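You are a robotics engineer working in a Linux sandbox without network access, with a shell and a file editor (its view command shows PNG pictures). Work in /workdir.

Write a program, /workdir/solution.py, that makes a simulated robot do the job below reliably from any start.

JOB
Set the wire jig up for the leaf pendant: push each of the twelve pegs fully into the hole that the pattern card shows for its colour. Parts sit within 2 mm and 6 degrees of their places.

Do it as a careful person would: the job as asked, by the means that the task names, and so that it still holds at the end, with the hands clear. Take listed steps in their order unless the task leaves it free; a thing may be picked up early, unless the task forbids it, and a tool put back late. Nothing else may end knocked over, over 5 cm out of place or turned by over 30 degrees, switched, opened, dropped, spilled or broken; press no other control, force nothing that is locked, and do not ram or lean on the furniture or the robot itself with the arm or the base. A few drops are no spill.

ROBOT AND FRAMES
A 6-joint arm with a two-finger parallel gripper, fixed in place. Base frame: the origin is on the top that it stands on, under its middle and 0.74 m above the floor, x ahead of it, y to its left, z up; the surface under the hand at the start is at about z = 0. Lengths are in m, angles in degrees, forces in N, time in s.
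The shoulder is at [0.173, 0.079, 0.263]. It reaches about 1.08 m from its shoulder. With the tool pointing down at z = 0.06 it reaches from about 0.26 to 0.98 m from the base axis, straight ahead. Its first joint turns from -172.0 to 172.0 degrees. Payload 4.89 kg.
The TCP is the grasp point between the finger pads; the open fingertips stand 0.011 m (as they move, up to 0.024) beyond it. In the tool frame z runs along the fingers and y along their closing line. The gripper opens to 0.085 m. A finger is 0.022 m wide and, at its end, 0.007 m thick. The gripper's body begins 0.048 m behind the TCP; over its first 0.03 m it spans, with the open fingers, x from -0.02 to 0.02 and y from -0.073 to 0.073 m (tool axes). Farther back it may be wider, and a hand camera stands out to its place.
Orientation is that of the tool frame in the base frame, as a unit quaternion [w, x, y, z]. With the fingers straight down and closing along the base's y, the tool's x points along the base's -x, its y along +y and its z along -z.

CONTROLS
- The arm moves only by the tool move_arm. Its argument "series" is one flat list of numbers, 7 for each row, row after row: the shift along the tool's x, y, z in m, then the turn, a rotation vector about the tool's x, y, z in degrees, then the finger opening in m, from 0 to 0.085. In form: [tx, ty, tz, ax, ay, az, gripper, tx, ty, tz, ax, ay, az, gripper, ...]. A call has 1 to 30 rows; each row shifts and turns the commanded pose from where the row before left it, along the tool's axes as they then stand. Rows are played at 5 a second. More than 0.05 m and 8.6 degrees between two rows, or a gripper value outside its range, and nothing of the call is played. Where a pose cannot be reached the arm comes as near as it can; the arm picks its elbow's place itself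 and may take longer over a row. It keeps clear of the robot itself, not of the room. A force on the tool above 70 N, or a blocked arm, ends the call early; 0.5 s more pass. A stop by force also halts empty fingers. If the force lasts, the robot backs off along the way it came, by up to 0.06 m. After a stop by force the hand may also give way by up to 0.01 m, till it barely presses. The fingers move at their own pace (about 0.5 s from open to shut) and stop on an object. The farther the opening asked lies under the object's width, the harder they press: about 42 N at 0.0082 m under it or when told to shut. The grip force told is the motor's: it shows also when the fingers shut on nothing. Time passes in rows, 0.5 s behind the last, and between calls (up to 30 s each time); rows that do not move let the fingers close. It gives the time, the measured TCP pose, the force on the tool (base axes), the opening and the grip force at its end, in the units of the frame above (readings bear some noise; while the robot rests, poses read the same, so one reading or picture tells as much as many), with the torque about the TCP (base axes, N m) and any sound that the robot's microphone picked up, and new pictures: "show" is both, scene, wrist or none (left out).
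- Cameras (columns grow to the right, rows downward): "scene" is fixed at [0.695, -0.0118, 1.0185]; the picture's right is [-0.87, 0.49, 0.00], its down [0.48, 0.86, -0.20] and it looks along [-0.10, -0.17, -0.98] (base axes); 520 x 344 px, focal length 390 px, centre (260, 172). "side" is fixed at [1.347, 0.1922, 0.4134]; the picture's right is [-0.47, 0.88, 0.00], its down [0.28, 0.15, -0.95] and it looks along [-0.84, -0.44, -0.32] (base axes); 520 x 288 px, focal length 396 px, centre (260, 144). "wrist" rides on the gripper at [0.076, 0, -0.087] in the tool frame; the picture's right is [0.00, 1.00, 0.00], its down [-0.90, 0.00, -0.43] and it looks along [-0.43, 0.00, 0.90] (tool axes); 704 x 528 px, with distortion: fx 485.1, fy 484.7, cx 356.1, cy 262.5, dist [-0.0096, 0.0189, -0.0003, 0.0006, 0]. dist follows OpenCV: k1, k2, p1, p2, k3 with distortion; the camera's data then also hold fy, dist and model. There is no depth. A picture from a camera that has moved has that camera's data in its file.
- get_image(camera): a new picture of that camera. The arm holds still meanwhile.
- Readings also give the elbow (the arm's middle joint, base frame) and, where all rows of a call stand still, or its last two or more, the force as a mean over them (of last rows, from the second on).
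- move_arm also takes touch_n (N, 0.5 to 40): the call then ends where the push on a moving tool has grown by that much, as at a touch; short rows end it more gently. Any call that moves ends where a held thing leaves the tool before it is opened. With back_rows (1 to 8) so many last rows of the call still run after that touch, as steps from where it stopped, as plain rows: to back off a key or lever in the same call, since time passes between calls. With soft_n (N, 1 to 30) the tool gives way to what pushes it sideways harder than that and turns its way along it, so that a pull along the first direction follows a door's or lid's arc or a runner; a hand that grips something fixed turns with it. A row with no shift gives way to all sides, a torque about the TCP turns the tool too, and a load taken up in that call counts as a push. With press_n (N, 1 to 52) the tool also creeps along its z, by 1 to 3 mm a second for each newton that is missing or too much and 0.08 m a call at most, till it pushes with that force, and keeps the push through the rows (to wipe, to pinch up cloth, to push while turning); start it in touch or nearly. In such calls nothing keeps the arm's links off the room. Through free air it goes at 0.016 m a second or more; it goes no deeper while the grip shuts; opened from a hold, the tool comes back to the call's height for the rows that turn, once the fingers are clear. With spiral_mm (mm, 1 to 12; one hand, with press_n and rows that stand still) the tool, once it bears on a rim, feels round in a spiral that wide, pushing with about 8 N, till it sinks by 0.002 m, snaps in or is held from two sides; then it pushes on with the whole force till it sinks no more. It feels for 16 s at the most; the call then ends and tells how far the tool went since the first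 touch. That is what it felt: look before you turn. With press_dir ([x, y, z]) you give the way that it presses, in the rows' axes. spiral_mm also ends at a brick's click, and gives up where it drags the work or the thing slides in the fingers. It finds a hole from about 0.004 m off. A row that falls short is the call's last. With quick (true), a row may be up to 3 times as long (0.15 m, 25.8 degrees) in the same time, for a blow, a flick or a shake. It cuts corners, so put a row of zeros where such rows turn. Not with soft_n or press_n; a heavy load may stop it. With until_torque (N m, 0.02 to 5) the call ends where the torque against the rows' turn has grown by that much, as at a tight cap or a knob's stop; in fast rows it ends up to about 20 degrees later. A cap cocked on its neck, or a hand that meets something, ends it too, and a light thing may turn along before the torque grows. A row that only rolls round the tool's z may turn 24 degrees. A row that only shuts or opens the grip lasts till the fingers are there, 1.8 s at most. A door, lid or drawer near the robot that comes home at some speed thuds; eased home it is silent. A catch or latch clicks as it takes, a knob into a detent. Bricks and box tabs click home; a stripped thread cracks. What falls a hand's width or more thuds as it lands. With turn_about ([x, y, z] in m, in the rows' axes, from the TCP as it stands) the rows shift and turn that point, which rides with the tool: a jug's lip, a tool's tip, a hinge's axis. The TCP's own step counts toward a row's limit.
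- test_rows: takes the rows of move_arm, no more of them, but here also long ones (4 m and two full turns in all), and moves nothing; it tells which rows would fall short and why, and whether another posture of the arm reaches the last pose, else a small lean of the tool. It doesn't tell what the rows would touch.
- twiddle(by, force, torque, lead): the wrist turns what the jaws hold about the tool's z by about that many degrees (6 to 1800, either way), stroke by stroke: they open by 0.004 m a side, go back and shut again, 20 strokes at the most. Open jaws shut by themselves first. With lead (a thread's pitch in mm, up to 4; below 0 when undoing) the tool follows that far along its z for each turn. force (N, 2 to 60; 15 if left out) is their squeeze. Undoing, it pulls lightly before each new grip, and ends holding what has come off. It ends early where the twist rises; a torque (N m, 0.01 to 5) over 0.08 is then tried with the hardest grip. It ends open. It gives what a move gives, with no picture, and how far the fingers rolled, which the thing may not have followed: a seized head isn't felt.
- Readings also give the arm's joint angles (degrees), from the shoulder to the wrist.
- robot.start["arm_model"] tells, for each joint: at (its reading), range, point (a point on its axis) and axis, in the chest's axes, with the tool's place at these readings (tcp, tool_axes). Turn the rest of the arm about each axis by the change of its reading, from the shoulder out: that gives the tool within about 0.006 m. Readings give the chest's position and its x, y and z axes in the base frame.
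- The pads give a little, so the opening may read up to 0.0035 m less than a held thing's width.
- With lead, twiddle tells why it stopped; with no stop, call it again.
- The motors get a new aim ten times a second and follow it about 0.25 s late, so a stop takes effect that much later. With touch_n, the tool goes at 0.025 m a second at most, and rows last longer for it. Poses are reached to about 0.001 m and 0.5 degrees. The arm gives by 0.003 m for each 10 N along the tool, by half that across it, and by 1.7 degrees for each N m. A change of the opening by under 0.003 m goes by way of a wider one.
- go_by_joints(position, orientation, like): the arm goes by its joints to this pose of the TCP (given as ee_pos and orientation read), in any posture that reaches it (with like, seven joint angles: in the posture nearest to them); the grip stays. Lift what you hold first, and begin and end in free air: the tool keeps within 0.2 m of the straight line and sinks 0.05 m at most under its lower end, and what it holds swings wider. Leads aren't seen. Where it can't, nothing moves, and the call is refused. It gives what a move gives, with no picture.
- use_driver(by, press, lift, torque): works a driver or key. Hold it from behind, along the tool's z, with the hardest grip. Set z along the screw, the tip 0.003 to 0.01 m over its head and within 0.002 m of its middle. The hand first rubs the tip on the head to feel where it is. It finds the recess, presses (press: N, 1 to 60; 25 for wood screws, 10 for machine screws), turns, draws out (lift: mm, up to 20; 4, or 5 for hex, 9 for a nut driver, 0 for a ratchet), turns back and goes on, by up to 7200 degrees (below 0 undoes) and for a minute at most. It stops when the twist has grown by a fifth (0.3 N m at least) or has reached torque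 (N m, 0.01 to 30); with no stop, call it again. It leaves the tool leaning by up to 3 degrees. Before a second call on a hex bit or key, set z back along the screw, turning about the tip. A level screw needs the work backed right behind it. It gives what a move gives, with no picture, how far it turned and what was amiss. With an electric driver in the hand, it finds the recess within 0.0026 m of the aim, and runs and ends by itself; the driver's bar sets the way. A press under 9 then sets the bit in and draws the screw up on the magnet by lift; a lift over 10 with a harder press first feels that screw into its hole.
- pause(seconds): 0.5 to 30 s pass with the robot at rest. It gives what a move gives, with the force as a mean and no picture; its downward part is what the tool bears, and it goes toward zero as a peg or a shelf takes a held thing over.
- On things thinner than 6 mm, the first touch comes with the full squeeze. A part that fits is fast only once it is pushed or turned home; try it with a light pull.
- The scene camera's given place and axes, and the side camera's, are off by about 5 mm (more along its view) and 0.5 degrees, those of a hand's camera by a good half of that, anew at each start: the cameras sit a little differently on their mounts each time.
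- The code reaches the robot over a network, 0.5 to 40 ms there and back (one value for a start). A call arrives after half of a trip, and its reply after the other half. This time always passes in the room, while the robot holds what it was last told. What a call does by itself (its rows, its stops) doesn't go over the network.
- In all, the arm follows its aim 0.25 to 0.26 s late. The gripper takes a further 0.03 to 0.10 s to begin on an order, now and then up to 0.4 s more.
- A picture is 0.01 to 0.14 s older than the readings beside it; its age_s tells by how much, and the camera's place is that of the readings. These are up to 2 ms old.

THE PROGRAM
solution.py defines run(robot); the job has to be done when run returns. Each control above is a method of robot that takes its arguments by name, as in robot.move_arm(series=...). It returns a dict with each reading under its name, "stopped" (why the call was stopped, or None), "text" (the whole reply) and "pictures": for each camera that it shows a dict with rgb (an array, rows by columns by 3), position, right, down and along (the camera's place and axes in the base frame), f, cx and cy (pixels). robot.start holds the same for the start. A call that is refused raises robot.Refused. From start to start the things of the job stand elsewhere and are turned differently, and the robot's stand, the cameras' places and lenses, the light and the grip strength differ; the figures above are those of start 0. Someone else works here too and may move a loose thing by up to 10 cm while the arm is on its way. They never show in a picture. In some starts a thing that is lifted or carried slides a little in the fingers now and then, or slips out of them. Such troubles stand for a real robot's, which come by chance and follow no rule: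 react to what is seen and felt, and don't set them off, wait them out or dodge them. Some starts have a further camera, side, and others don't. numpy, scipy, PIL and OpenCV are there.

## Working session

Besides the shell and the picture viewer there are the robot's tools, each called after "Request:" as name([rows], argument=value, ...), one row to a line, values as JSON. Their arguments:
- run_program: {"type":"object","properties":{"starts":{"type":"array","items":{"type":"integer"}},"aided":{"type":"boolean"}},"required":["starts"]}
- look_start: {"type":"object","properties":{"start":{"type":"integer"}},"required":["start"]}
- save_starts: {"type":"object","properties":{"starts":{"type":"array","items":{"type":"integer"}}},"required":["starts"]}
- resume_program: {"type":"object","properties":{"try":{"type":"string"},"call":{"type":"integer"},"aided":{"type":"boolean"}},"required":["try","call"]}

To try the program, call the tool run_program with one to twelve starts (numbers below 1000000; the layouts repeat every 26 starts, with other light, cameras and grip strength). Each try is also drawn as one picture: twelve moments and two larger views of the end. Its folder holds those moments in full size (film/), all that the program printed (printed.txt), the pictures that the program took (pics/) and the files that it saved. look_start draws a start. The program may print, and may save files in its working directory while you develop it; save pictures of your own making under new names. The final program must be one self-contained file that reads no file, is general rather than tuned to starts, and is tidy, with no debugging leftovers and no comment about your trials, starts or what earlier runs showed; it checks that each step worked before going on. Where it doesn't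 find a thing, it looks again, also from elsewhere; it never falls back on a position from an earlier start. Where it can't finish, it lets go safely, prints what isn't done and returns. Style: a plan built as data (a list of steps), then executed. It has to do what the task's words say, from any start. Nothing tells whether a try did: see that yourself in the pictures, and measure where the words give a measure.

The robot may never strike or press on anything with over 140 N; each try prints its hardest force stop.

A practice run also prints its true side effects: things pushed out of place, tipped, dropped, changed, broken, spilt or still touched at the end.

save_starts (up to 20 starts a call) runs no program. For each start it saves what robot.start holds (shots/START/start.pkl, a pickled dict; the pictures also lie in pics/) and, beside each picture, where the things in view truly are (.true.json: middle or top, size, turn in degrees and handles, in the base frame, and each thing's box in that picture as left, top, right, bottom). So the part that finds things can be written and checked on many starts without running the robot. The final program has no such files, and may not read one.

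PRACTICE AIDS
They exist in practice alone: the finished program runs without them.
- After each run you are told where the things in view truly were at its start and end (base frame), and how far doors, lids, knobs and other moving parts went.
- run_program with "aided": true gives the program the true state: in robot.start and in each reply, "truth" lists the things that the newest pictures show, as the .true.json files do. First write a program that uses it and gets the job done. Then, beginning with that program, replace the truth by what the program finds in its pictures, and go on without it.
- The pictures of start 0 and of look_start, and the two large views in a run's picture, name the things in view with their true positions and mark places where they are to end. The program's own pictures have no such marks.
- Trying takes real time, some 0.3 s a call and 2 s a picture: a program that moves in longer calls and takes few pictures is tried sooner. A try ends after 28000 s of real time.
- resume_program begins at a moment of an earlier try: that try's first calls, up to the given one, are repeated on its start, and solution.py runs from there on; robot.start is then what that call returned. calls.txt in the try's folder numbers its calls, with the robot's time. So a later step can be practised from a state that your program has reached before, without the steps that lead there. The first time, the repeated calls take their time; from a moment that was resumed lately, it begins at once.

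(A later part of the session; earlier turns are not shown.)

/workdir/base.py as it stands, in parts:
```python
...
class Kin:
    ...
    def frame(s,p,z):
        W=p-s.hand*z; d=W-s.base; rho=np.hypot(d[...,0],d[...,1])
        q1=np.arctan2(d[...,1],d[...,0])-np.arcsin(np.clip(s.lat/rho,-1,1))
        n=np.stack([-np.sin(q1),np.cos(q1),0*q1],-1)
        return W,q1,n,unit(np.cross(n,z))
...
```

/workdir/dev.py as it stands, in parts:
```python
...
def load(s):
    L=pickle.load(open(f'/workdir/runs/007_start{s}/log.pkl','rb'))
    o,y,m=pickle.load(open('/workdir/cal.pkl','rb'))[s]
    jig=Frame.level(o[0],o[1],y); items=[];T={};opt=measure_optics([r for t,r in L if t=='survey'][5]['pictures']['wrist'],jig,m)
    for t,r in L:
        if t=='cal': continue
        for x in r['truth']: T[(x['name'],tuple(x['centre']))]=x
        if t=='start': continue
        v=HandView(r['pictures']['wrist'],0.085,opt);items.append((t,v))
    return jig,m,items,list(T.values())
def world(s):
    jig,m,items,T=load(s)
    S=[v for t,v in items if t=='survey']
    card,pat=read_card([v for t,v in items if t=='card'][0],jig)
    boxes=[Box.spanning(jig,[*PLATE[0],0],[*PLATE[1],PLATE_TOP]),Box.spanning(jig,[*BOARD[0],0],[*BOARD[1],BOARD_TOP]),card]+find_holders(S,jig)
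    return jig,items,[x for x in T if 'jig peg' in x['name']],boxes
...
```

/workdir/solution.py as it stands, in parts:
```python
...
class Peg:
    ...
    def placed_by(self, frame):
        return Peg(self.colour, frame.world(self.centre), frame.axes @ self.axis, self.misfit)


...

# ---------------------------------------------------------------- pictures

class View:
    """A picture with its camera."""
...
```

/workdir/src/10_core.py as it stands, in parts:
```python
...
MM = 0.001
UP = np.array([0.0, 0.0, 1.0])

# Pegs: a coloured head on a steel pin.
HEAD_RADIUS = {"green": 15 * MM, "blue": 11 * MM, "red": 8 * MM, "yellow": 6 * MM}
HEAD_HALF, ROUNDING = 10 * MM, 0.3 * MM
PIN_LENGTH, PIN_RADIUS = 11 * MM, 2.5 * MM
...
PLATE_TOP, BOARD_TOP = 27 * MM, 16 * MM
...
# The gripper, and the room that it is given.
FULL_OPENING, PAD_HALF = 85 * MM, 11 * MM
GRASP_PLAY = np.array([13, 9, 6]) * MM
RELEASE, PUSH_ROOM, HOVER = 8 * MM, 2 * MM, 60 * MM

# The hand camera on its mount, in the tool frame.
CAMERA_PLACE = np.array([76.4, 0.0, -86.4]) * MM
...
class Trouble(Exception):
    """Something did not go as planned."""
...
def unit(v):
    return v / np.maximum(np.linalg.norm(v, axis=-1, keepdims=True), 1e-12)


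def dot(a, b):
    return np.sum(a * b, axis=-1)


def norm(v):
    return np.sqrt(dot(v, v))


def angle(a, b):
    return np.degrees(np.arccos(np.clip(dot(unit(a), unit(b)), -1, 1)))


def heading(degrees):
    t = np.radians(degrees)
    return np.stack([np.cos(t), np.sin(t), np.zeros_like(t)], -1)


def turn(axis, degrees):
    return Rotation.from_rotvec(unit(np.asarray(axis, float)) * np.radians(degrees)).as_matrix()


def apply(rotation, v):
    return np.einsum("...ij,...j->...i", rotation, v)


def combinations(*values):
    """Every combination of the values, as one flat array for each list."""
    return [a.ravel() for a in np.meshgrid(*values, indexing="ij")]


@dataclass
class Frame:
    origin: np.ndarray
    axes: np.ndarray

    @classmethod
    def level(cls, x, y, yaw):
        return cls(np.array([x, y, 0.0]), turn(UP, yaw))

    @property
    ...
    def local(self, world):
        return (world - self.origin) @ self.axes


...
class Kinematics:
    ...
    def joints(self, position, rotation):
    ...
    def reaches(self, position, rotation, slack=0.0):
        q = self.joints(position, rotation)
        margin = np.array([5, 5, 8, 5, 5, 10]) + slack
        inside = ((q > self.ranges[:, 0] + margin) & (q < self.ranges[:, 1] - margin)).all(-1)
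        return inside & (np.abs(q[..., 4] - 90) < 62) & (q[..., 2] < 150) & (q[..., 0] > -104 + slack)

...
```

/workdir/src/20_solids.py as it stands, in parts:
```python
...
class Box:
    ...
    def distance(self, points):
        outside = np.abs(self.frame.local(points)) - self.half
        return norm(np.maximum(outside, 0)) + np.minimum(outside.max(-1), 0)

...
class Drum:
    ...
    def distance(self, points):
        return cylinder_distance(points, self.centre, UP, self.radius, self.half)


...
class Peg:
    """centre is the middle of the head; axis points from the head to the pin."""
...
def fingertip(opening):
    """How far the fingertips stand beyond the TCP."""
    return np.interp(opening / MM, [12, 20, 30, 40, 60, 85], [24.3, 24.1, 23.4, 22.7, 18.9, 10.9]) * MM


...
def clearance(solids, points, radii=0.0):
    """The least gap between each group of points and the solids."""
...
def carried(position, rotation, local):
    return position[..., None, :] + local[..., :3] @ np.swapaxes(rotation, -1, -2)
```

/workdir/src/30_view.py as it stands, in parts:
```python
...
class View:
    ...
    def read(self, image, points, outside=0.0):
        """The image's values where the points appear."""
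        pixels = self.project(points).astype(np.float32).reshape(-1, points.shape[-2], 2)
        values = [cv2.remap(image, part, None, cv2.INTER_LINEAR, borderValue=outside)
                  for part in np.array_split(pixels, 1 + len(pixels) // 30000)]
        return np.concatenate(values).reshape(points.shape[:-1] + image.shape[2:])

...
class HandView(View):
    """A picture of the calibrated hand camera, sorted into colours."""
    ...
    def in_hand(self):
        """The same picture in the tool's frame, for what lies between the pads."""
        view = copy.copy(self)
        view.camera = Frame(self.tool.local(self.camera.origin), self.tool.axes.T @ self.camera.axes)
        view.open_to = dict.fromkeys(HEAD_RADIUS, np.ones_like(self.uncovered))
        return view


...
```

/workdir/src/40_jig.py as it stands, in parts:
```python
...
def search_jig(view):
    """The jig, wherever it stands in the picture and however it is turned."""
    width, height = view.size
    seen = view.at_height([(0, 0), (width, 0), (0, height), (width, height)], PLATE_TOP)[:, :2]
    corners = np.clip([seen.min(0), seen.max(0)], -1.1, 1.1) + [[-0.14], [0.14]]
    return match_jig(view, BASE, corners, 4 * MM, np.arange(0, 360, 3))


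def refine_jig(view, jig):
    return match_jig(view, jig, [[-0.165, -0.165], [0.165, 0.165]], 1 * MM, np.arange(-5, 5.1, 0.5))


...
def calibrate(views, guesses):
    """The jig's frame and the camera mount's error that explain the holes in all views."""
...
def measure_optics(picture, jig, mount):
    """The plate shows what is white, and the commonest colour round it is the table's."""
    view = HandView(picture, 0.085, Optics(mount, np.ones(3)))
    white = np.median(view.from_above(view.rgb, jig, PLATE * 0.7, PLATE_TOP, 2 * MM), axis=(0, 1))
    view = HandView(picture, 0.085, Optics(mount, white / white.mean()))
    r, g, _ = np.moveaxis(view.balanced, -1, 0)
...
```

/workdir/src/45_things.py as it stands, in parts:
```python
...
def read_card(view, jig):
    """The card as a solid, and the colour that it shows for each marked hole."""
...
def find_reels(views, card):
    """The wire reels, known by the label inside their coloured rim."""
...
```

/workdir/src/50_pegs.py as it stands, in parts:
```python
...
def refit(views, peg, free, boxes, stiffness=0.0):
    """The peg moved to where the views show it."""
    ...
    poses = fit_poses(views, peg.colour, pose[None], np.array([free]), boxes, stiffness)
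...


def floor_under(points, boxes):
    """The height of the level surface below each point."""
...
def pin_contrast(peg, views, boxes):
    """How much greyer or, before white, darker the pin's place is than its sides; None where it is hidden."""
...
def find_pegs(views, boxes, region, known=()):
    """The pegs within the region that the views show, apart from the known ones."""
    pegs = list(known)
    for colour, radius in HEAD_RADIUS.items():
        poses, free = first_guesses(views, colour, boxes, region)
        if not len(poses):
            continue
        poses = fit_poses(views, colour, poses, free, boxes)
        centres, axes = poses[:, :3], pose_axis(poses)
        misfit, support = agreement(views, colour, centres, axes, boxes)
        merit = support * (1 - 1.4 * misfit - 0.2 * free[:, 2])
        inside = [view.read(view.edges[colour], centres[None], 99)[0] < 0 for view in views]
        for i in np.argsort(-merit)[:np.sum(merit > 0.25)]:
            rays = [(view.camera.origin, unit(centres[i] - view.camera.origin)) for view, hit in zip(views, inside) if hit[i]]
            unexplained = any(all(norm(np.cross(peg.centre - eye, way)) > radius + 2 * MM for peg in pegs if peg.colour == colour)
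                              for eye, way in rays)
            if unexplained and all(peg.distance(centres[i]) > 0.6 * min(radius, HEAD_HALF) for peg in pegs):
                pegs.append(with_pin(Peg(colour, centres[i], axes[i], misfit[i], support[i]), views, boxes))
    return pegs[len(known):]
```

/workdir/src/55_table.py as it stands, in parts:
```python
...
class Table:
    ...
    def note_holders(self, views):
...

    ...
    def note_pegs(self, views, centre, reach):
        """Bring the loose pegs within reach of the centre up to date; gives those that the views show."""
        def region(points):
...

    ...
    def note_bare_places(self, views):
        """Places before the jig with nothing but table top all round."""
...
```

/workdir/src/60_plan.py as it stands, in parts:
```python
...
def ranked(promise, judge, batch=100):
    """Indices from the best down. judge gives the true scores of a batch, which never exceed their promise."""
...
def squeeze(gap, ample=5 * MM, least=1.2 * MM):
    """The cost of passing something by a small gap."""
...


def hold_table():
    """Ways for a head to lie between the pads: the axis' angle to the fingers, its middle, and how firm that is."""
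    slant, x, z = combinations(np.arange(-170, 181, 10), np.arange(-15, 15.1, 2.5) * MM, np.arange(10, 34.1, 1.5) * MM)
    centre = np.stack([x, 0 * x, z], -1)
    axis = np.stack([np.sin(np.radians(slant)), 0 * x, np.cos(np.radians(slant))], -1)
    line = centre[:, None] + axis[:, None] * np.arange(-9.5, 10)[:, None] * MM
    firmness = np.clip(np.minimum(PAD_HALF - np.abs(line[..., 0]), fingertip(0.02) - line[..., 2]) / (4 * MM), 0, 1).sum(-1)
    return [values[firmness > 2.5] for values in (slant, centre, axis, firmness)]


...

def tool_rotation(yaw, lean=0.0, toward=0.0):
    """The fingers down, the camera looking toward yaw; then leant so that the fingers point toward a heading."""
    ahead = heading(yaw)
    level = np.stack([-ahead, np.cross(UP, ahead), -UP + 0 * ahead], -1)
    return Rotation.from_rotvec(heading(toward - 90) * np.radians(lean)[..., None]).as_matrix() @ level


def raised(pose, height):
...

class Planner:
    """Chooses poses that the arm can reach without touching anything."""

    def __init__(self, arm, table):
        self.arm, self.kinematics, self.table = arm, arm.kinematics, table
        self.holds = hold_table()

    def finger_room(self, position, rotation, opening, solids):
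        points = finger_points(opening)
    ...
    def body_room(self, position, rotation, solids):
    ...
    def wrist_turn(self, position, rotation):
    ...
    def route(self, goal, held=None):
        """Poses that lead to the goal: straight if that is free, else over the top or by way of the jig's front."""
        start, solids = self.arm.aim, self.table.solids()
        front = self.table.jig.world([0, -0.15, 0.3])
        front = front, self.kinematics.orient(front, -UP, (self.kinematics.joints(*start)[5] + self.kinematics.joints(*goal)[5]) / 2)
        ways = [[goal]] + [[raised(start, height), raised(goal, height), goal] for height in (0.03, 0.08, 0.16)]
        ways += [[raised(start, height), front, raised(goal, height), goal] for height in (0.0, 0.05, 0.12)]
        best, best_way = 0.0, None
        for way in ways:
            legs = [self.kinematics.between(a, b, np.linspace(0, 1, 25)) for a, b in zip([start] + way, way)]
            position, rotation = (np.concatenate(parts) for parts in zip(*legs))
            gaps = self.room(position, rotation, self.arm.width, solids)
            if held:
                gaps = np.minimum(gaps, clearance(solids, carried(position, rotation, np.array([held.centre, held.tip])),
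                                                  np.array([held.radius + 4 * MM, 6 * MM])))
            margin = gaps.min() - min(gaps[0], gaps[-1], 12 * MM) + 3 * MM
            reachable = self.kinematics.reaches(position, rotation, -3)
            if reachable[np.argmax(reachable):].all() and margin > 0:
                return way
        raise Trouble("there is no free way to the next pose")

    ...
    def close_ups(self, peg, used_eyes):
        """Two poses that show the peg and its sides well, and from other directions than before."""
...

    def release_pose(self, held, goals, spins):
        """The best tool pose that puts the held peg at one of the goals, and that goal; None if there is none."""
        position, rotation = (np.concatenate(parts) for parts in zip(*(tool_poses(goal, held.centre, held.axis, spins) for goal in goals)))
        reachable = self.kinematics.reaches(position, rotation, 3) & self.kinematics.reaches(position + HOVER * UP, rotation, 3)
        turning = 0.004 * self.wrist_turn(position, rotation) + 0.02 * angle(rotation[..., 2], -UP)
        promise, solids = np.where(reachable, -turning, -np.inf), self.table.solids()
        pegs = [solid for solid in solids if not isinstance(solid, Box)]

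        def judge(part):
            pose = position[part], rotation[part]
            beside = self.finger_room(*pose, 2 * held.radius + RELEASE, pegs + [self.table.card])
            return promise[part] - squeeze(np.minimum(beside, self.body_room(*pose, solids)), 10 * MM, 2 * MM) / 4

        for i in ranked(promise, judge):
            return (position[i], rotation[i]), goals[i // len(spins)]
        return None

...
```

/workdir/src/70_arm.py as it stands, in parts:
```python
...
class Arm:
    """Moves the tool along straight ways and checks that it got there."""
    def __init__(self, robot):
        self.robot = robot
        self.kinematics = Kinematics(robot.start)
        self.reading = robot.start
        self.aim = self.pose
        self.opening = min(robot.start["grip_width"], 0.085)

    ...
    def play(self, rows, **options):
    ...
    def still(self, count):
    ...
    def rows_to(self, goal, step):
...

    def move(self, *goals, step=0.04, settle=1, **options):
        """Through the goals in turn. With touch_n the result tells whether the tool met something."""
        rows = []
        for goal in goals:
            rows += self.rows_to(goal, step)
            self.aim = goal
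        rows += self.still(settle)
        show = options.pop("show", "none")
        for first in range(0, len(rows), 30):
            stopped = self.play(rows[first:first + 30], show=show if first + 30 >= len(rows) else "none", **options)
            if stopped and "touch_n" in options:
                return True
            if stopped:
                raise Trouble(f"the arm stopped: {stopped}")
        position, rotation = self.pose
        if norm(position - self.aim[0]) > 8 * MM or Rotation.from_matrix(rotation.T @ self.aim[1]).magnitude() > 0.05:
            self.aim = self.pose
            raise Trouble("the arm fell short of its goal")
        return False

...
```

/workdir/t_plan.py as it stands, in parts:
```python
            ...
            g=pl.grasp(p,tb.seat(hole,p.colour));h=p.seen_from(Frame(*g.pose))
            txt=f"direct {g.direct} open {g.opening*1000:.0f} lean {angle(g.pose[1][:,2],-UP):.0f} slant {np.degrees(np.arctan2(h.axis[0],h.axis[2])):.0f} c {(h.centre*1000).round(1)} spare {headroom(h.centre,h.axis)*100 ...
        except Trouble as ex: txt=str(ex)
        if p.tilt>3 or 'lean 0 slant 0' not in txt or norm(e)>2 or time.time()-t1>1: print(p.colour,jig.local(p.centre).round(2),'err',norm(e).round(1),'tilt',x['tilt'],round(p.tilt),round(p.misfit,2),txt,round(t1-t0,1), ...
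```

```bash
cd /workdir; python3 - <<'E'
s=open('src/60_plan.py').read()
a=s.index('def hold_table');b=s.index('def tool_rotation')
s=s[:a]+'''def hold_table(skew):
    """Ways for a head to lie between the pads: its middle and axis in the tool frame, and how firm that is.

    With a skew the axis is that far out of the pads' plane: a small one squares up as the fingers
    shut, and at a right angle the peg is held by its ends.
    """
    slants = np.radians(np.arange(-170, 181, 10) if abs(skew) < 90 else [0])
    slant, x, z = combinations(slants, np.arange(-15, 15.1, 2.5) * MM, np.arange(10, 34.1, 1.5) * MM)
    sine, cosine = np.sin(np.radians(skew)), np.cos(np.radians(skew))
    centre = np.stack([x, 0 * x - int(skew / 90) * PIN_LENGTH / 2, z], -1)
    axis = np.stack([np.sin(slant) * cosine, 0 * x + sine, np.cos(slant) * cosine], -1)
    line = centre[:, None] + axis[:, None] * np.arange(-9.5, 10)[:, None] * MM
    depth = np.minimum(PAD_HALF - np.abs(line[..., 0]), fingertip(0.03 if abs(skew) == 90 else 0.02) - line[..., 2])
    firmness = np.clip(depth / (4 * MM), 0, 1).sum(-1)
    firm = firmness > (10 if abs(skew) == 90 else 2.5)
    return centre[firm], axis[firm], firmness[firm]


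def span(colour, centre, axis):
    """The opening that just lets a peg through that lies like this in the tool frame."""
    along, across = np.abs(axis[..., 1]), norm(axis[..., ::2])
    tip = np.abs(centre[..., 1] + (HEAD_HALF + PIN_LENGTH) * axis[..., 1]) + PIN_RADIUS * across
    return 2 * np.maximum(np.abs(centre[..., 1]) + HEAD_HALF * along + HEAD_RADIUS[colour] * across, tip)


def squared_up(colour, centre, axis):
    """The peg in the tool frame once the fingers have shut on it."""
    return Peg(colour, centre, axis if abs(axis[1]) > 0.99 else unit(axis * [1, 0, 1]))


def tips_past(centre, direction):
    """How far the fingertips reach past a held peg's middle in a direction of the tool frame."""
    corners = np.array([[x, 0, fingertip(0.02)] for x in (-PAD_HALF, PAD_HALF)])
    return dot(corners - centre[..., None, :], direction[..., None, :]).max(-1)


def headroom(centre, axis):
    """How far the fingertips stay above the plate when a peg held like this is home."""
    return HEAD_HALF - tips_past(centre, axis)


def tool_poses(peg, centre, axis, spin):
    """Tool poses that have the peg at this centre and axis in the hand, spun about the peg's axis."""
    def axes_round(third, hint):
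        first = unit(hint - dot(hint, third)[..., None] * third)
        return np.stack([first, np.cross(third, first), third + 0 * first], -1)

    level, rising, _ = axes_round(peg.axis, np.cross(UP, peg.axis) + [1e-4, 0, 0]).T
    t = np.radians(spin)[..., None]
    outside, inside = axes_round(peg.axis, np.cos(t) * level + np.sin(t) * rising), axes_round(axis, np.array([1e-4, 1, 0]))
    rotation = outside @ np.swapaxes(inside, -1, -2)
    return peg.centre - apply(rotation, centre), rotation


def tip_height(position, rotation, opening):
    """The height of the fingertips' lowest corner."""
    corners = [(x, y * (opening / 2 + 7 * MM), fingertip(opening - GRASP_PLAY[0])) for x in (-PAD_HALF, PAD_HALF) for y in (-1, 1)]
    return carried(position, rotation, np.array(corners))[..., 2].min(-1)


'''+s[b:]
a=s.index('@dataclass\nclass Grasp');b=s.index('class Planner')
s=s[:a]+'''@dataclass
class Grasp:
    pose: tuple
    opening: float
    held: Peg
    direct: bool


'''+s[b:]
s=s.replace("        self.holds = hold_table()\n","")
s=s.replace("        best, best_way = 0.0, None\n","")
a=s.index('    def release_pose')
s=s[:a]+'''    def workable(self, position, rotation, slack):
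        """Whether the arm reaches the poses, and also the poses above them that it comes from."""
        return self.kinematics.reaches(position, rotation, slack) & self.kinematics.reaches(position + HOVER * UP, rotation, slack)

    def release_pose(self, held, goals):
        """The best tool pose that puts the held peg at one of the goals, and that goal; None if there is none."""
        spins, opening = np.arange(0, 360, 7.5), span(held.colour, held.centre, held.axis) + RELEASE
        position, rotation = (np.concatenate(parts) for parts in zip(*(tool_poses(goal, held.centre, held.axis, spins) for goal in goals)))
        lean = angle(rotation[..., 2], -UP)
        possible = (lean < STEEPEST) & (tip_height(position, rotation, opening) > -2 * MM) & self.workable(position, rotation, 3)
        promise = np.where(possible, -0.004 * self.wrist_turn(position, rotation) - 0.02 * lean - 3 * np.abs(rotation[:, 2, 1]), -np.inf)
        solids = self.table.solids()
        off_the_jig = solids[2:]

        def judge(part):
            pose = position[part], rotation[part]
            room = np.minimum(self.finger_room(*pose, opening, off_the_jig), self.body_room(*pose, solids))
            return promise[part] - squeeze(room, 10 * MM, 2 * MM) / 4

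        for i in ranked(promise, judge, 50):
            return (position[i], rotation[i]), goals[i // len(spins)]
        return None

    def insertion(self, held, seat):
        """The tool pose with the held peg home in its hole; None if it cannot go in as it is held."""
        found = headroom(held.centre, held.axis) > -4 * MM and self.release_pose(held, [seat])
        return found[0] if found else None

    def rests(self, colour):
        """Ways to leave a peg in the open: on its pin, lying so that it can be taken for the jig, or on its head."""
        solids, middle = self.table.solids(), self.table.jig.origin
        places = sorted(self.table.bare, key=lambda p: 0.05 * norm(p - middle) - min(clearance(solids, p[None] + 0.01 * UP), 0.11))
        lying = [Peg(colour, place + HEAD_RADIUS[colour] * UP, heading(swing)) for place in places[:3] for swing in np.arange(0, 360, 30)]
        return ([Peg(colour, place + (HEAD_HALF + PIN_LENGTH) * UP, -UP) for place in places[:3]],
                [peg for peg in lying if self.can_regrasp(peg)] or lying,
                [Peg(colour, place + HEAD_HALF * UP, UP) for place in places[:3]])

    def can_regrasp(self, peg):
        position, rotation = tool_poses(peg, 0.02 * UP, unit(np.array([0.84, 0, 1])), np.array([0, 180]))
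        good = self.workable(position, rotation, 12) & (self.body_room(position, rotation, self.table.solids()) > 4 * MM)
        return good[rotation[:, 2, 2] < 0].all()

    def resting(self, held, rests):
        """The tool pose that sets the held peg down as near to pin-down as the hand can turn it, and the peg there."""
        slant = angle(held.axis, UP)
        goals = rests[int(slant > 35) + int(slant > 145)]
        return self.release_pose(held, goals) if goals else None

    def grasp(self, peg, seat, jitter=0.0):
        """The best way to take the peg: straight on to its seat or, failing that, to an easier place."""
        rests, tried = self.rests(peg.colour), set()
        for skews in [(0,), (15, -15), (30, -30), (90, -90)][:4 if abs(peg.tilt - 90) < 20 else 1]:
            holds = (np.concatenate(parts) for parts in zip(*map(hold_table, skews)))
            for grasp in self.grasps(peg, *holds, jitter):
                key = tuple(np.r_[grasp.held.centre, grasp.held.axis].round(4))
                if key not in tried and (self.insertion(grasp.held, seat) if grasp.direct else self.resting(grasp.held, rests)):
                    return grasp
                tried.add(key)
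        raise Trouble(f"the fingers cannot get at the {peg.colour} peg")

    def grasps(self, peg, centre, axis, firmness, jitter):
        """Grasps with these holds that touch nothing, the best first."""
        slant, spare = angle(axis, UP), headroom(centre, axis)
        direct = (slant < 51) & (spare > -3 * MM) & (np.abs(axis[:, 1]) < 0.1)
        can_lie = (np.abs(slant - 90) < 55) & (tips_past(centre, unit(UP - axis * axis[:, 2:])) < peg.radius + 1 * MM)
        onward = np.where(direct, 0.03 * slant + 0.25 * np.maximum(3 - spare / MM, 0) + 0.5 * (spare < PUSH_ROOM),
                          np.where(can_lie, 11, np.where(slant > 145, 16, np.inf)))
        merit = 3 * np.log(np.minimum(firmness, 14)) - onward - 0.04 * np.abs(centre[:, 0]) / MM
        openings = span(peg.colour, centre, axis).max() + GRASP_PLAY

        hold, spin = combinations(np.flatnonzero(np.isfinite(merit)), np.arange(0, 360, 15))
        position, rotation = tool_poses(peg, centre[hold], axis[hold], spin)
        lean, low = angle(rotation[..., 2], -UP), tip_height(position, rotation, openings[0])
        hold, position, rotation, lean, low = (a[(lean < STEEPEST) & (low > 0.7 * MM)] for a in (hold, position, rotation, lean, low))
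        promise = merit[hold] - 0.03 * lean - 1.4 * squeeze(low, 3 * MM, 0) - 0.003 * self.wrist_turn(position, rotation)
        promise = np.where(self.workable(position, rotation, 2), promise - jitter * np.random.random(len(hold)), -np.inf)
        solids, choice = self.table.solids(but=peg), np.zeros(len(hold), int)

        def judge(part):
            scores = promise[part] - squeeze(self.body_room(position[part], rotation[part], solids))
            free = np.isfinite(scores)
            costs = np.array([squeeze(self.finger_room(position[part[free]], rotation[part[free]], opening, solids))
                              + 0.6 * squeeze(play / 2, 6 * MM) for opening, play in zip(openings, GRASP_PLAY)])
            choice[part[free]] = costs.argmin(0)
            scores[free] -= costs.min(0)
            return scores

        for i in ranked(promise, judge, 200):
            held = squared_up(peg.colour, centre[hold[i]], axis[hold[i]])
            yield Grasp((position[i], rotation[i]), openings[choice[i]], held, direct[hold[i]])
'''
open('src/60_plan.py','w').write(s)
s=open('src/10_core.py').read()
s=s.replace("RELEASE, PUSH_ROOM, HOVER = 8 * MM, 2 * MM, 60 * MM\n","RELEASE, PUSH_ROOM, HOVER = 8 * MM, 2 * MM, 60 * MM\nSTEEPEST = 56\n")
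open('src/10_core.py','w').write(s)
s=open('src/50_pegs.py').read()
s=s.replace("merit = support * (1 - 1.4 * misfit - 0.2 * free[:, 2])","merit = support * (1 - 1.4 * misfit - 0.2 * free[:, 2]) * region(centres)")
open('src/50_pegs.py','w').write(s)
s=open('t_plan.py').read()
s=s.replace("if p.tilt>3 or 'lean 0 slant 0' not in txt or norm(e)>2 or time.time()-t1>1:","if p.tilt>3 or 'True' not in txt or norm(e)>2 or time.time()-t1>1:")
s=s.replace("txt=f\"direct","txt=f\"y {h.axis[1]:.1f} direct")
open('t_plan.py','w').write(s)
E
python3 t_plan.py 2 3 4 6 12 16 22 25
```

```text
== 2 12 2 9
red [-0.04  0.12  0.01] err 1.3 tilt 90 90 0.38 y -0.0 direct False open 29 lean 0 slant 90 c [-0.  -0.  20.5] spare -1.0 room 20.5 0.0 0.2
== 3 13 2 7
red [ 0.19 -0.14  0.01] err 0.5 tilt 90 90 0.28 y 0.0 direct False open 29 lean 0 slant 90 c [-10.   0.  19.] spare -11.0 room 2.8 0.0 0.2
yellow [-0.23  0.1   0.01] err 0.6 tilt 90 90 0.37 the fingers cannot get at the yellow peg 0.0 0.2
yellow [-0.25 -0.08  0.03] err 66.5 tilt 0 90 0.37 y 0.0 direct True open 25 lean 42 slant 50 c [ 7.5  0.  25. ] spare 7.9 room 3.7 0.0 0.3
== 4 14 2 11
green [-0.25  0.07  0.02] err 1.0 tilt 91 90 0.3 y 0.0 direct False open 43 lean 18 slant 100 c [ 0.   0.  20.5] spare -0.2 room 5.3 0.0 0.2
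blue [ 0.06 -0.13  0.01] err 0.4 tilt 91 90 0.32 y 0.0 direct True open 35 lean 40 slant -50 c [-2.5  0.  23.5] spare 3.1 room 20.2 0.0 0.2
blue [ 0.13 -0.09  0.01] err 0.4 tilt 91 90 0.33 y -0.0 direct False open 35 lean 0 slant -90 c [ 5.  0. 19.] spare -6.0 room 5.6 0.0 0.3
red [0.05 0.12 0.01] err 0.5 tilt 90 90 0.43 y -0.0 direct False open 29 lean 0 slant 90 c [-0.  -0.  20.5] spare -1.0 room 10.2 0.0 0.2
red [ 0.13 -0.05  0.01] err 2.9 tilt 90 90 0.38 y -0.0 direct False open 29 lean 0 slant 90 c [-5.  0. 19.] spare -6.0 room 4.0 0.0 0.2
yellow [-0.29 -0.07  0.01] err 6.2 tilt 0 180 0.04 y 0.0 direct False open 25 lean 10 slant -170 c [ 0. -0. 19.] spare 13.1 room 6.4 0.0 0.2
yellow [-0.1  -0.09  0.01] err 181.1 tilt 0 149 0.32 the fingers cannot get at the yellow peg 0.0 0.5
yellow [ 0.17 -0.1   0.02] err 156.3 tilt 0 37 0.35 y 0.0 direct True open 25 lean 37 slant -0 c [-7.5  0.  26.5] spare 12.4 room 2.3 0.0 2.9
== 6 12 2 7
blue [ 0.13 -0.01  0.01] err 0.9 tilt 91 90 0.37 y 0.0 direct False open 35 lean 0 slant -90 c [ 5. -0. 19.] spare -6.0 room 2.8 0.0 0.4
red [0.13 0.08 0.01] err 1.3 tilt 90 90 0.4 y 0.0 direct False open 29 lean 0 slant -90 c [12.5 -0.  20.5] spare -13.5 room 2.4 0.0 0.3
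== 12 12 2 7
blue [0.25 0.01 0.01] err 1.0 tilt 180 180 0.3 y 0.0 direct False open 35 lean 50 slant 130 c [-2.5 -0.  22. ] spare 1.0 room 7.5 0.0 0.2
yellow [ 0.07 -0.12  0.01] err 0.8 tilt 90 90 0.3 y -0.0 direct True open 25 lean 40 slant 50 c [-2.5 -0.  25. ] spare 0.2 room 5.0 0.0 0.2
== 16 13 2 7
yellow [ 0.17 -0.1   0.01] err 80.0 tilt 0 39 0.29 y -0.0 direct True open 25 lean 42 slant -50 c [-12.5   0.   26.5] spare 12.7 room 1.4 0.0 0.6
== 22 12 2 6
green [ 0.02 -0.12  0.02] err 0.7 tilt 40 44 0.26 y 0.0 direct True open 43 lean 34 slant 10 c [-0.  0. 19.] spare 3.1 room 8.0 0.0 0.2
red [0.   0.11 0.01] err 1.6 tilt 90 90 0.43 y 0.0 direct False open 29 lean 0 slant -90 c [ 0.  -0.  20.5] spare -1.0 room 6.0 0.0 0.2
red [-0.3  -0.08  0.01] err 4.5 tilt 0 180 0.08 y 0.0 direct False open 29 lean 40 slant -140 c [ 0.   0.  23.5] spare 3.4 room 5.8 0.0 0.2
== 25 12 2 6
blue [-0.06  0.14  0.01] err 0.3 tilt 62 64 0.39 y -0.0 direct False open 35 lean 6 slant 70 c [-0. -0. 19.] spare -2.1 room 5.5 0.0 0.2
red [-0.05 -0.13  0.01] err 1.0 tilt 90 90 0.23 y -0.0 direct False open 29 lean 0 slant -90 c [ 0.  -0.  20.5] spare -1.0 room 17.3 0.0 0.2
red [-0.29 -0.06  0.01] err 5.9 tilt 0 180 0.08 y 0.0 direct False open 29 lean 40 slant -140 c [-2.5  0.  25. ] spare 3.8 room 5.7 0.0 0.2
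```

```bash
cd /workdir; cat > t_dbg.py <<'E'
exec(open('dev.py').read())
class R: pass
s=3
jig,items,T,boxes=world(s)
r=R();r.start=pickle.load(open(f'runs/007_start{s}/log.pkl','rb'))[0][1]
arm=Arm(r);S=[v for t,v in items if t=='survey']
tb=Table(jig,boxes[2]);tb.note_holders(S);tb.reels=find_reels(S,tb.card);tb.note_bare_places(S)
tb.note_pegs(S,jig.origin,0.5);pl=Planner(arm,tb);k=arm.kinematics
peg=min(tb.loose,key=lambda p:norm(jig.local(p.centre)-[-0.23,0.1,0]));print(peg,np.degrees(np.arctan2(*peg.axis[1::-1])))
print([(type(x).__name__,x.distance(peg.centre).round(3)) for x in tb.solids(peg) if x.distance(peg.centre)<0.1])
for skew in (0,15,-15,30,-30,45,-45,90,-90):
    c,a,f=hold_table(skew)
    hold,spin=combinations(np.arange(len(c)),np.arange(0,360,15))
    P,Rr=tool_poses(peg,c[hold],a[hold],spin)
    op=span('yellow',c,a).max()+GRASP_PLAY
    lean=angle(Rr[...,2],-UP);ok=(lean<56)&(tip_height(P,Rr,op[0])>0.0007)
    r1=ok&k.reaches(P,Rr,2);r2=r1&k.reaches(P+HOVER*UP,Rr,2)
    b=pl.body_room(P[r2],Rr[r2],tb.solids(peg));fr=pl.finger_room(P[r2],Rr[r2],op[2],tb.solids(peg))
    print(skew,ok.sum(),r1.sum(),r2.sum(),(b>0.0012).sum(),((b>0.0012)&(fr>0.0012)).sum(),np.unique(lean[r2].round()), k.joints(P[ok],Rr[ok])[:,2].max())
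E
python3 t_dbg.py
```

```text
Peg(colour='yellow', centre=array([ 0.363, -0.965,  0.006]), axis=array([0.757, 0.653, 0.   ]), misfit=np.float64(0.3673726623411227), support=np.float64(3.0), pin_known=np.True_) 40.776964510508435
[('Box', np.float64(0.033)), ('Box', np.float64(0.061)), ('Peg', np.float64(0.04))]
0 307 0 0 0 0 [] 0.0
15 336 0 0 0 0 [] 0.0
-15 336 0 0 0 0 [] 0.0
30 344 19 19 2 0 [30. 40. 50.] 30.273841712479506
-30 344 19 19 18 0 [30. 40. 50.] 30.273841712479506
45 388 30 30 22 2 [30. 40. 50.] 40.417891794187724
-45 388 0 0 0 0 [] 40.417891794187724
90 26 2 2 1 0 [30. 45.] 39.83849370218342
-90 26 2 2 2 0 [30. 45.] 39.838493702183456
```

```bash
cd /workdir; python3 - <<'E'
s=open('src/60_plan.py').read()
s=s.replace("for skews in [(0,), (15, -15), (30, -30), (90, -90)][:4 if abs(peg.tilt - 90) < 20 else 1]:","for skews in [(0,)] + [(skew, -skew) for skew in (15, 30, 45, 90) if abs(peg.tilt - 90) < 20]:")
s=s.replace("direct = (slant < 51) & (spare > -3 * MM) & (np.abs(axis[:, 1]) < 0.1)","direct = (slant < 51) & (spare > -3 * MM) & (np.abs(axis[:, 1]) < 0.1) & peg.pin_known")
open('src/60_plan.py','w').write(s)
s=open('src/70_arm.py').read()
a=s.index('    def move(')
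s=s[:a]+'''    def move(self, *goals, step=0.04, show="none", **options):
        """Through the goals in turn. With touch_n the result tells whether the tool met something."""
        rows = []
        for goal in goals:
            rows += self.rows_to(goal, step)
            self.aim = goal
        rows += self.still(1 if show == "none" else 2)
        for first in range(0, len(rows), 30):
            stopped = self.play(rows[first:first + 30], show=show if first + 30 >= len(rows) else "none", **options)
            if stopped and "touch_n" in options:
                return True
            if stopped:
                raise Trouble(f"the arm stopped: {stopped}")
        position, rotation = self.pose
        short, askew = norm(position - self.aim[0]), Rotation.from_matrix(rotation.T @ self.aim[1]).magnitude()
        if short > 2.5 * MM or askew > 0.015:
            self.aim = self.pose
        if short > 12 * MM or askew > 0.07:
            raise Trouble("the arm fell short of its goal")
        return False

    def shift(self, offset, **options):
        return self.move((self.aim[0] + offset, self.aim[1]), **options)

    def press(self, force, **options):
        """Push straight down, however the tool leans."""
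        self.play(self.still(3), press_n=force, press_dir=(-self.aim[1][2]).tolist(), **options)
        self.aim = self.pose

    def grip(self, opening):
        self.opening = float(np.clip(opening, 0, FULL_OPENING))
        self.play(self.still(2))
'''
s=s.replace('min(robot.start["grip_width"], 0.085)','min(robot.start["grip_width"], FULL_OPENING)')
open('src/70_arm.py','w').write(s)
s=open('src/40_jig.py').read()
s=s.replace("0.085","FULL_OPENING")
open('src/40_jig.py','w').write(s)
E
cat > src/80_job.py <<'E'


# ---------------------------------------------------------------- the job

class Job:
    """The steps that a plan can name. Each one checks its own result and raises Trouble if it failed."""

    def __init__(self, robot):
        self.robot, self.arm = robot, Arm(robot)
        self.table = self.planner = self.optics = None
        self.pattern = {}
        self.held = None
        self.setbacks = []
        self.surveyed = False

    # ---- looking

    def go(self, goal, **options):
        self.arm.move(*self.planner.route(goal, self.held), **options)

    def photograph(self, pose):
        self.go(pose, show="wrist")
        return self.arm.reading["pictures"]["wrist"]

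    def look(self, pose=None):
        """The hand camera's view from a pose, or from where the arm is."""
        if pose:
            picture = self.photograph(pose)
        else:
            picture = (self.arm.reading["pictures"] or self.robot.get_image(camera="wrist")["pictures"])["wrist"]
        return HandView(picture, self.arm.width, self.optics)

    def overview(self, place, pixel, distance, yaw=0.0, lean=0.0):
        """A pose that shows a place of the jig's frame, looking toward the card unless turned by yaw."""
        jig = self.table.jig
        ahead = np.array(jig.yaw + 90.0 + yaw)
        return self.planner.overview(jig.world(place), pixel, distance, tool_rotation(ahead, np.array(lean), ahead))

    def locate_jig(self, attempt):
        """Find the jig with the fixed camera, then measure it and the hand camera together."""
        self.arm.opening = FULL_OPENING
        self.arm.shift(max(0.34 - self.arm.aim[0][2], 0.0) * UP)
        if attempt:
            aside = turn(UP, 30 * attempt * (-1) ** attempt)
            self.arm.move((aside @ self.arm.aim[0], aside @ self.arm.aim[1]))
        jig, score = search_jig(View(self.robot.get_image(camera="scene")["pictures"]["scene"]))
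        if score < 0.6:
            raise Trouble("the jig is not in view")
        self.table = Table(jig)
        self.planner = Planner(self.arm, self.table)
        pictures, guesses = [], []
        for side, yaw, lean in [(-0.25, 0, 0), (0, 90, 0), (0, -90, 0), (0, -20, 12), (0.25, 0, 0)]:
            pictures.append(self.photograph(self.overview([0, 0, PLATE_TOP], (side, -0.17), 0.31, yaw, lean)))
            guess, score = refine_jig(View(pictures[-1]), guesses[0] if guesses else jig)
            if score < 0.5:
                raise Trouble("the jig is not where the fixed camera showed it")
            guesses.append(guess)
        self.table.jig, mount = calibrate([View(picture) for picture in pictures], guesses)
        self.optics = measure_optics(pictures[0], self.table.jig, mount)

    def read_pattern(self, attempt):
        place = [0.05 * attempt * (-1) ** attempt, 0.21, 0.13]
        card, pattern = read_card(self.look(self.overview(place, (0, -0.14), 0.45 + 0.03 * attempt, lean=25)), self.table.jig)
        self.table.card = card
        if len(pattern) != PEG_COUNT:
            raise Trouble(f"the card shows {len(pattern)} marks")
        self.pattern = pattern

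    def survey(self, attempt):
        """Look over the table for pegs and for what may be in the way; each further attempt looks wider."""
        self.arm.opening = FULL_OPENING
        spread, yaw = 1 + 0.2 * min(attempt, 3), 25 * attempt * (-1) ** attempt % 180
        places = [(0.24, -0.13), (0.26, 0.05), (0, 0.05), (-0.24, 0.05), (-0.24, -0.13), (0, -0.13)]
        views = [self.look(self.overview([u * spread, min(v, v * spread), 0], (0, -0.19), 0.38, yaw)) for u, v in places]
        self.table.note_holders(views)
        self.table.reels = find_reels(views, self.table.card) or self.table.reels
        self.table.note_bare_places(views)
        self.table.note_pegs(views, self.table.jig.origin, 0.45 * spread)
        self.surveyed = True

    def setbacks_at(self, peg):
        return sum(norm(place - peg.centre) < 15 * MM for place in self.setbacks)

    def choose(self, colour, attempt):
        """The loose peg of this colour that promises the least trouble; one on the jig goes first."""
        for widening in range(3):
            pegs = [peg for peg in self.table.loose if peg.colour == colour]
            if pegs and self.surveyed and (widening or min(map(self.setbacks_at, pegs)) < 2):
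                return min(pegs, key=lambda peg: 2 * self.setbacks_at(peg) + 2 * peg.misfit + (20 < peg.tilt < 170) + (peg.support < 1.5)
                           - 2 * (floor_under(peg.centre, self.table.boxes) == PLATE_TOP))
            self.survey(widening + attempt // 2)
        raise Trouble(f"no loose {colour} peg can be found")

    def measure(self, peg):
        """The peg as close views show it, with more views for as long as it is in doubt."""
        self.arm.opening = FULL_OPENING
        views, found = [], []
        for _ in range(3):
            views += [self.look(pose) for pose in self.planner.close_ups(peg, [view.camera.origin for view in views])]
            self.table.note_holders(views)
            found = [new for new in self.table.note_pegs(views, peg.centre, 0.09)
                     if new.colour == peg.colour and norm(new.centre - peg.centre) < 25 * MM and new.support > 1.2]
            if found:
                peg = min(found, key=lambda new: norm(new.centre - peg.centre))
                leaning = 1 < peg.tilt % 90 < 89
                if peg.pin_known and peg.misfit < 0.4 and (len(views) > 2 or not leaning):
                    return peg
            elif len(views) > 2:
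                break
        if found and peg.misfit < 0.55:
            return peg
        self.table.loose = [other for other in self.table.loose if other is not peg]
        self.surveyed = False
        raise Trouble(f"the {peg.colour} peg is not where it was seen")

    # ---- handling

    def confirm(self, peg, view):
        """How far the peg is from where it was measured, if this view shows it; it must not have been moved."""
        seen = refit([view], peg, (1, 1, 0, 0, 0), self.table.boxes, stiffness=3)
        if seen.support > 0.4 and (seen.misfit > 0.65 or norm(seen.centre - peg.centre) > 3 * MM):
            self.surveyed = False
            raise Trouble(f"the {peg.colour} peg has moved")
        return (seen.centre - peg.centre) * (seen.support > 0.7)

    def take(self, peg, grasp):
        self.arm.opening = grasp.opening
        view = self.look(raised(grasp.pose, HOVER))
        for _ in range(3):
            offset = self.confirm(peg, view)
            way = grasp.pose[0] + offset - view.tool.origin
            if norm(way) < 0.8 * MM:
                break
            if self.arm.shift(way, step=4 * MM, touch_n=5, show="wrist"):
                if self.arm.pose[0][2] > grasp.pose[0][2] + 3 * MM:
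                    raise Trouble(f"the fingers met something beside the {peg.colour} peg")
                grasp = replace(grasp, pose=raised(grasp.pose, self.arm.pose[0][2] + 1 * MM - grasp.pose[0][2]))
            view = self.look()
        self.arm.grip(0)
        widest = 2 * peg.radius + 2.5 * MM if grasp.direct else grasp.opening - 3 * MM
        if not 2 * peg.radius - 4 * MM < self.arm.width < widest:
            self.arm.grip(grasp.opening)
            self.surveyed = False
            raise Trouble(f"the fingers did not shut on the {peg.colour} peg")
        centre = view.tool.local(peg.centre + offset)
        self.held = replace(grasp.held, centre=np.array([centre[0], grasp.held.centre[1], centre[2]]))
        self.table.loose.remove(peg)
        self.arm.shift(HOVER * UP, step=0.02)
        self.check_grip()

    def check_grip(self):
        if self.arm.width < 2 * self.held.radius - 4.5 * MM:
            raise Trouble(f"the {self.held.colour} peg slipped out of the fingers")

    def let_go(self):
        self.arm.grip(self.arm.width + RELEASE)
        self.held = None

    def set_down(self):
        """Leave the held peg in the open, turned as near to pin-down as can be."""
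        found = self.planner.resting(self.held, self.planner.rests(self.held.colour))
        if not found:
            raise Trouble("there is no place to set the peg down")
        pose, peg = found
        self.go(raised(pose, HOVER))
        self.check_grip()
        self.arm.move(raised(pose, 15 * MM), step=0.01, touch_n=3) or self.arm.move(raised(pose, -6 * MM), step=1.5 * MM, touch_n=3)
        self.check_grip()
        self.let_go()
        self.table.loose.append(peg)
        self.arm.shift(HOVER * UP, step=0.02)
        return peg

    def feel_for_hole(self, seat):
        """Bring the pin over its hole and into it. Gives the pose in which the peg is home."""
        pose = self.planner.insertion(self.held, seat)
        if pose is None:
            raise Trouble("the peg cannot be put in as it is held")
        if norm(self.arm.aim[0] - pose[0]) > 25 * MM:
            self.go(raised(pose, 0.7 * HOVER))
        if self.arm.move(raised(pose, PIN_LENGTH + 5 * MM), step=5 * MM, touch_n=4, show="wrist"):
            self.arm.shift(6 * MM * UP, show="wrist")
        self.check_grip()
        view = self.look()
        self.held = refit([view.in_hand()], self.held, (1, 0, 1, 0, 0), [], stiffness=np.array([6, 0, 0.5, 0, 0]))
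        pose = seat.tip - view.tool.axes @ self.held.tip, view.tool.axes
        way = pose[0] - view.tool.origin
        room = headroom(self.held.centre, self.held.axis)
        end = -3 * MM if room > PUSH_ROOM else PUSH_ROOM - room
        self.arm.shift(way + (PIN_LENGTH + 2 * MM) * UP)
        touched = self.arm.shift((end - PIN_LENGTH - 2 * MM) * UP, step=1.5 * MM, touch_n=4)
        if touched and self.arm.pose[0][2] > pose[0][2] + max(end + 1 * MM, PIN_LENGTH / 2):
            self.arm.press(12, spiral_mm=5)
        self.check_grip()
        return self.arm.pose[0][2] < pose[0][2] + max(end + 2 * MM, PIN_LENGTH / 2), room > PUSH_ROOM

    def insert(self, seat):
        """Push the held peg home, with the fingertips afterwards if the grasp leaves no room for that."""
        for _ in range(3):
            entered, can_push = self.feel_for_hole(seat)
            if entered:
                break
            self.arm.shift(8 * MM * UP)
        else:
            raise Trouble("the pin does not find its hole")
        if can_push:
            self.arm.press(PUSH)
        self.let_go()
        self.surveyed, surveyed = False, self.surveyed
        self.arm.shift(HOVER * UP, step=0.02, show="wrist")
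        if not self.is_home(seat, [self.look()], 4 * MM):
            raise Trouble(f"the {seat.colour} peg does not stand in its hole")
        if not can_push:
            self.push_on_top(seat)
        self.surveyed = surveyed

    def push_on_top(self, seat):
        pose = self.planner.insertion(Peg(seat.colour, (fingertip(0) + HEAD_HALF) * UP, UP), seat)
        if pose is None:
            raise Trouble("the top of the peg cannot be reached")
        self.arm.opening = 0.0
        self.go(raised(pose, 25 * MM))
        self.arm.move(raised(pose, -4 * MM), step=3 * MM, touch_n=4)
        self.arm.press(PUSH)
        proud = self.arm.pose[0][2] - pose[0][2]
        self.arm.shift(HOVER * UP, step=0.02)
        if abs(proud) > 3 * MM:
            raise Trouble(f"the {seat.colour} peg does not go home")

    def is_home(self, seat, views, tolerance):
        """Whether the peg stands in its hole; where the views leave a doubt, closer ones decide."""
        for closer in range(3):
            if closer:
                self.arm.opening = FULL_OPENING
                views = views[-2:] * (closer > 1) + [self.look(pose) for pose in self.planner.close_ups(seat, [v.camera.origin for v in views])]
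            seen = refit(views, seat, (len(views) > 1, len(views) > 1, 1, 0, 0), self.table.boxes)
            upside_down = (pin_contrast(replace(seen, axis=UP), views, []) or 0) > 0.2
            if seen.support > 0.6 * len(views) and seen.misfit < 0.5 and norm(seen.centre - seat.centre) < tolerance and not upside_down:
                return True
        return False

    # ---- steps

    def set_peg(self, attempt, hole, colour):
        seat = self.table.seat(hole, colour)
        peg = self.choose(colour, attempt)
        if any(other is not peg and other.distance(seat.centre) < seat.radius + 3 * MM for other in self.table.loose):
            raise Trouble("another peg lies over the hole")
        for _ in range(4):
            setbacks = self.setbacks_at(peg)
            self.setbacks.append(peg.centre)
            peg = self.measure(peg)
            grasp = self.planner.grasp(peg, seat, jitter=min(setbacks, 3))
            self.take(peg, grasp)
            self.setbacks.pop()
            if grasp.direct:
                self.insert(seat)
                self.table.seated[hole] = seat
                return
            peg = self.set_down()
        raise Trouble(f"the {colour} peg cannot be turned pin-down")

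    def inspect(self, attempt):
        """Look at every peg that was set; one that is not home counts as loose again."""
        self.arm.opening = FULL_OPENING
        views = [self.look(self.overview([0, 0, PLATE_TOP], (side, -0.17), 0.26 + 0.02 * attempt)) for side in (-0.25, 0.25)]
        for hole, seat in list(self.table.seated.items()):
            if not self.is_home(seat, views, 2 * MM):
                del self.table.seated[hole]
                self.surveyed = False

    def stand_clear(self, attempt):
        self.arm.opening = FULL_OPENING
        self.go(self.overview([0, -0.12, 0], (0, -0.17), 0.38 + 0.03 * attempt))

    def recover(self):
        """After trouble: lift the hand clear and leave whatever it holds in the open."""
        if self.held and self.arm.width < 2 * self.held.radius - 4.5 * MM:
            self.held, self.surveyed = None, False
        try:
            self.arm.shift(max(0.11 - self.arm.pose[0][2], 0.0) * UP, step=0.02)
            if self.held:
                self.set_down()
        except Trouble:
            self.surveyed = False
            if self.held and self.arm.width > 2 * self.held.radius - 4.5 * MM:
                self.arm.shift(-self.arm.pose[0][2] * UP, step=4 * MM, touch_n=3)
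                self.let_go()
                self.arm.shift(HOVER * UP, step=0.02)
            self.held = None
E
cat > src/90_run.py <<'E'


# ---------------------------------------------------------------- the plan

@dataclass
class Step:
    action: str
    arguments: tuple = ()
    tries: int = 2

    def __str__(self):
        return " ".join([self.action.replace("_", " "), *self.arguments])


PREPARATION = [Step("locate_jig", tries=4), Step("read_pattern", tries=4), Step("survey")]
ENDING = [Step("stand_clear")]


def setting_plan(job):
    """A step for each hole that is still empty, the big pegs first, and then a look at them all."""
    empty = [(hole, colour) for hole, colour in job.pattern.items() if hole not in job.table.seated]
    empty.sort(key=lambda mark: -HEAD_RADIUS[mark[1]])
    return [Step("set_peg", mark) for mark in empty] + [Step("inspect")]


def perform(job, step, earlier_tries=0):
    """Try one step until it works or its tries are used up."""
    for attempt in range(earlier_tries, earlier_tries + step.tries):
        try:
            getattr(job, step.action)(attempt, *step.arguments)
            return True
        except (Trouble, job.robot.Refused) as trouble:
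            print(f"{step}: {trouble}")
        try:
            job.recover()
        except (Trouble, job.robot.Refused) as trouble:
            print(f"getting clear: {trouble}")
    return False


def run(robot):
    job = Job(robot)
    if not all(perform(job, step) for step in PREPARATION):
        print("Not done: no peg is set, for the jig, the card or the table could not be made out.")
        return
    for round_number in range(ROUNDS):
        results = [perform(job, step, 2 * round_number * (step.action == "set_peg")) for step in setting_plan(job)]
        empty = [f"{colour} in {hole}" for hole, colour in job.pattern.items() if hole not in job.table.seated]
        if results[-1] and not empty:
            break
    for step in ENDING:
        perform(job, step)
    print(f"Not done: {', '.join(empty)}." if empty else f"All {PEG_COUNT} pegs are home.")
E
python3 - <<'E'
s=open('/workdir/src/10_core.py').read()
s=s.replace("STEEPEST = 56\n","STEEPEST = 56\nPUSH = 10\nROUNDS = 4\n").replace("# Pegs: a coloured head on a steel pin.\n","# Pegs: a coloured head on a steel pin.\nPEG_COUNT = 12\n")
open('/workdir/src/10_core.py','w').write(s)
E
cat > trace.py <<'E'


# ---- dev only
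import pickle,time as _time
np.set_printoptions(suppress=True,linewidth=200,precision=4)
_T=dict(f=None,depth=0,n=0,log=[],truth={})
def _w(*a):
    print('  '*_T['depth']+' '.join(str(x) for x in a),file=_T['f'],flush=True)
def _fmt(x):
    if isinstance(x,Peg): return f"<{x.colour} {(x.centre*1000).round(1)} ax{x.axis.round(2)} m{x.misfit:.2f} s{x.support:.1f}{'' if x.pin_known else ' PIN?'}>"
    if isinstance(x,Grasp): return f"<grasp lean {angle(x.pose[1][:,2],-UP):.0f} open {x.opening*1000:.0f} direct {x.direct} at {(x.pose[0]*1000).round(1)} {_fmt(x.held)}>"
    if isinstance(x,(list,tuple)): return '['+' '.join(map(_fmt,x))+']'
    if isinstance(x,View): return f"pic{getattr(x,'n','?')}"
    if isinstance(x,np.ndarray): return str((x*1000).round(1)) if x.ndim==1 else 'R'
    if isinstance(x,(Job,Planner,Table,Box,Frame)): return ''
    return str(x)
def _wrap(owner,name,args=True):
    f=owner[name] if isinstance(owner,dict) else getattr(owner,name)
    def g(*a,**k):
        t0=_time.process_time()
        if args: _w(name,*[_fmt(x) for x in a])
        _T['depth']+=1
        try: r=f(*a,**k)
        except Trouble as e:
            _w('TROUBLE',e);raise
        finally: _T['depth']-=1
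        if r is not None: _w('=' if args else name+' =',_fmt(r),f'({_time.process_time()-t0:.1f}s)')
        return r
    if isinstance(owner,dict): owner[name]=g
    else: setattr(owner,name,g)
for _n in 'locate_jig read_pattern survey choose measure take set_down feel_for_hole insert push_on_top is_home set_peg inspect recover'.split(): _wrap(Job,_n)
_wrap(Planner,'grasp',False);_wrap(globals(),'refit',False);_wrap(Table,'note_pegs',False)
_hv=HandView.__init__
def _hv2(self,picture,*a):
    _hv(self,picture,*a);self.n=picture.get('n')
HandView.__init__=_hv2
class _Robot:
    def __init__(s,r): s.r=r;s.start=r.start;s.Refused=r.Refused
    def _done(s,name,k,r):
        _T['n']+=1
        pics={c:p for c,p in (r.get('pictures') or {}).items()}
        for p in pics.values(): p['n']=_T['n']
        j=_T.get('job');extra=''
        if j and j.held and r.get('truth') and 'wrist' in pics:
            v=HandView(pics['wrist'],0,j.optics);c=j.held.placed_by(v.tool);mid=c.centre+5.5*MM*c.axis
            x=min([x for x in r['truth'] if c.colour+' jig' in x['name']],key=lambda x:norm(mid-x['centre']),default=None)
            if x: extra=f"TRUTH-held {((x['centre']-mid)*1000).round(1)} tool {((x['centre']-mid)@v.tool.axes*1000).round(1)} tilt {x['tilt']} vs {c.tilt:.0f}"
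        if name=='move_arm':
            ser=np.reshape(k['series'],(-1,7))
            _w(f"#{_T['n']} t{r['t']:.0f} rows{len(ser)}",{a:b for a,b in k.items() if a not in('series','press_dir') and b!='none'} or '',(np.array(r['ee_pos'])*1000).round(1),f"w{r['grip_width']*1000:.1f}",'F',r['wrist_force'],r['stopped'] or '',r.get('sound') or '',extra)
        else: _w(f"#{_T['n']} {name}")
        if pics: _T['log'].append((_T['n'],r))
        return r
    def move_arm(s,**k): return s._done('move_arm',k,s.r.move_arm(**k))
    def get_image(s,**k): return s._done('get_image',k,s.r.get_image(**k))
_ji=Job.__init__
def _ji2(self,r): _ji(self,r);_T['job']=self
Job.__init__=_ji2
_run=run
def run(robot):
    _T['f']=open('trace.txt','w')
    try: _run(_Robot(robot))
    finally:
        j=_T['job']
        if j.optics is not None:
            _w('jig',j.table.jig.origin,j.table.jig.yaw,j.optics)
            meta={n:{c:{a:b for a,b in p.items() if a!='rgb'} for c,p in r['pictures'].items()} for n,r in _T['log']}
            pickle.dump(dict(jig=(j.table.jig.origin,j.table.jig.yaw),optics=(j.optics.mount,j.optics.white,j.optics.table),meta=meta,
              width={n:r.get('grip_width') for n,r in _T['log']},truth={n:r.get('truth') for n,r in _T['log']},start={a:b for a,b in robot.start.items() if a!='pictures'},
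              boxes=[(b.frame.origin,b.frame.axes,b.half) for b in j.table.boxes]),open('log.pkl','wb'))
E
cat > build.sh <<'E'
#!/bin/bash
cd /workdir
if [ "$1" = final ]; then cat src/[0-9]*.py > solution.py; else cat src/[0-9]*.py trace.py > solution.py; fi
python3 -c "import ast;ast.parse(open('/workdir/solution.py').read())" && wc -l solution.py
E
chmod +x build.sh; ./build.sh; df -h /workdir | tail -1; du -sh runs
```

```text
1625 solution.py
/dev/vda        252G  1.9G   80G   3% /
371M	runs
```

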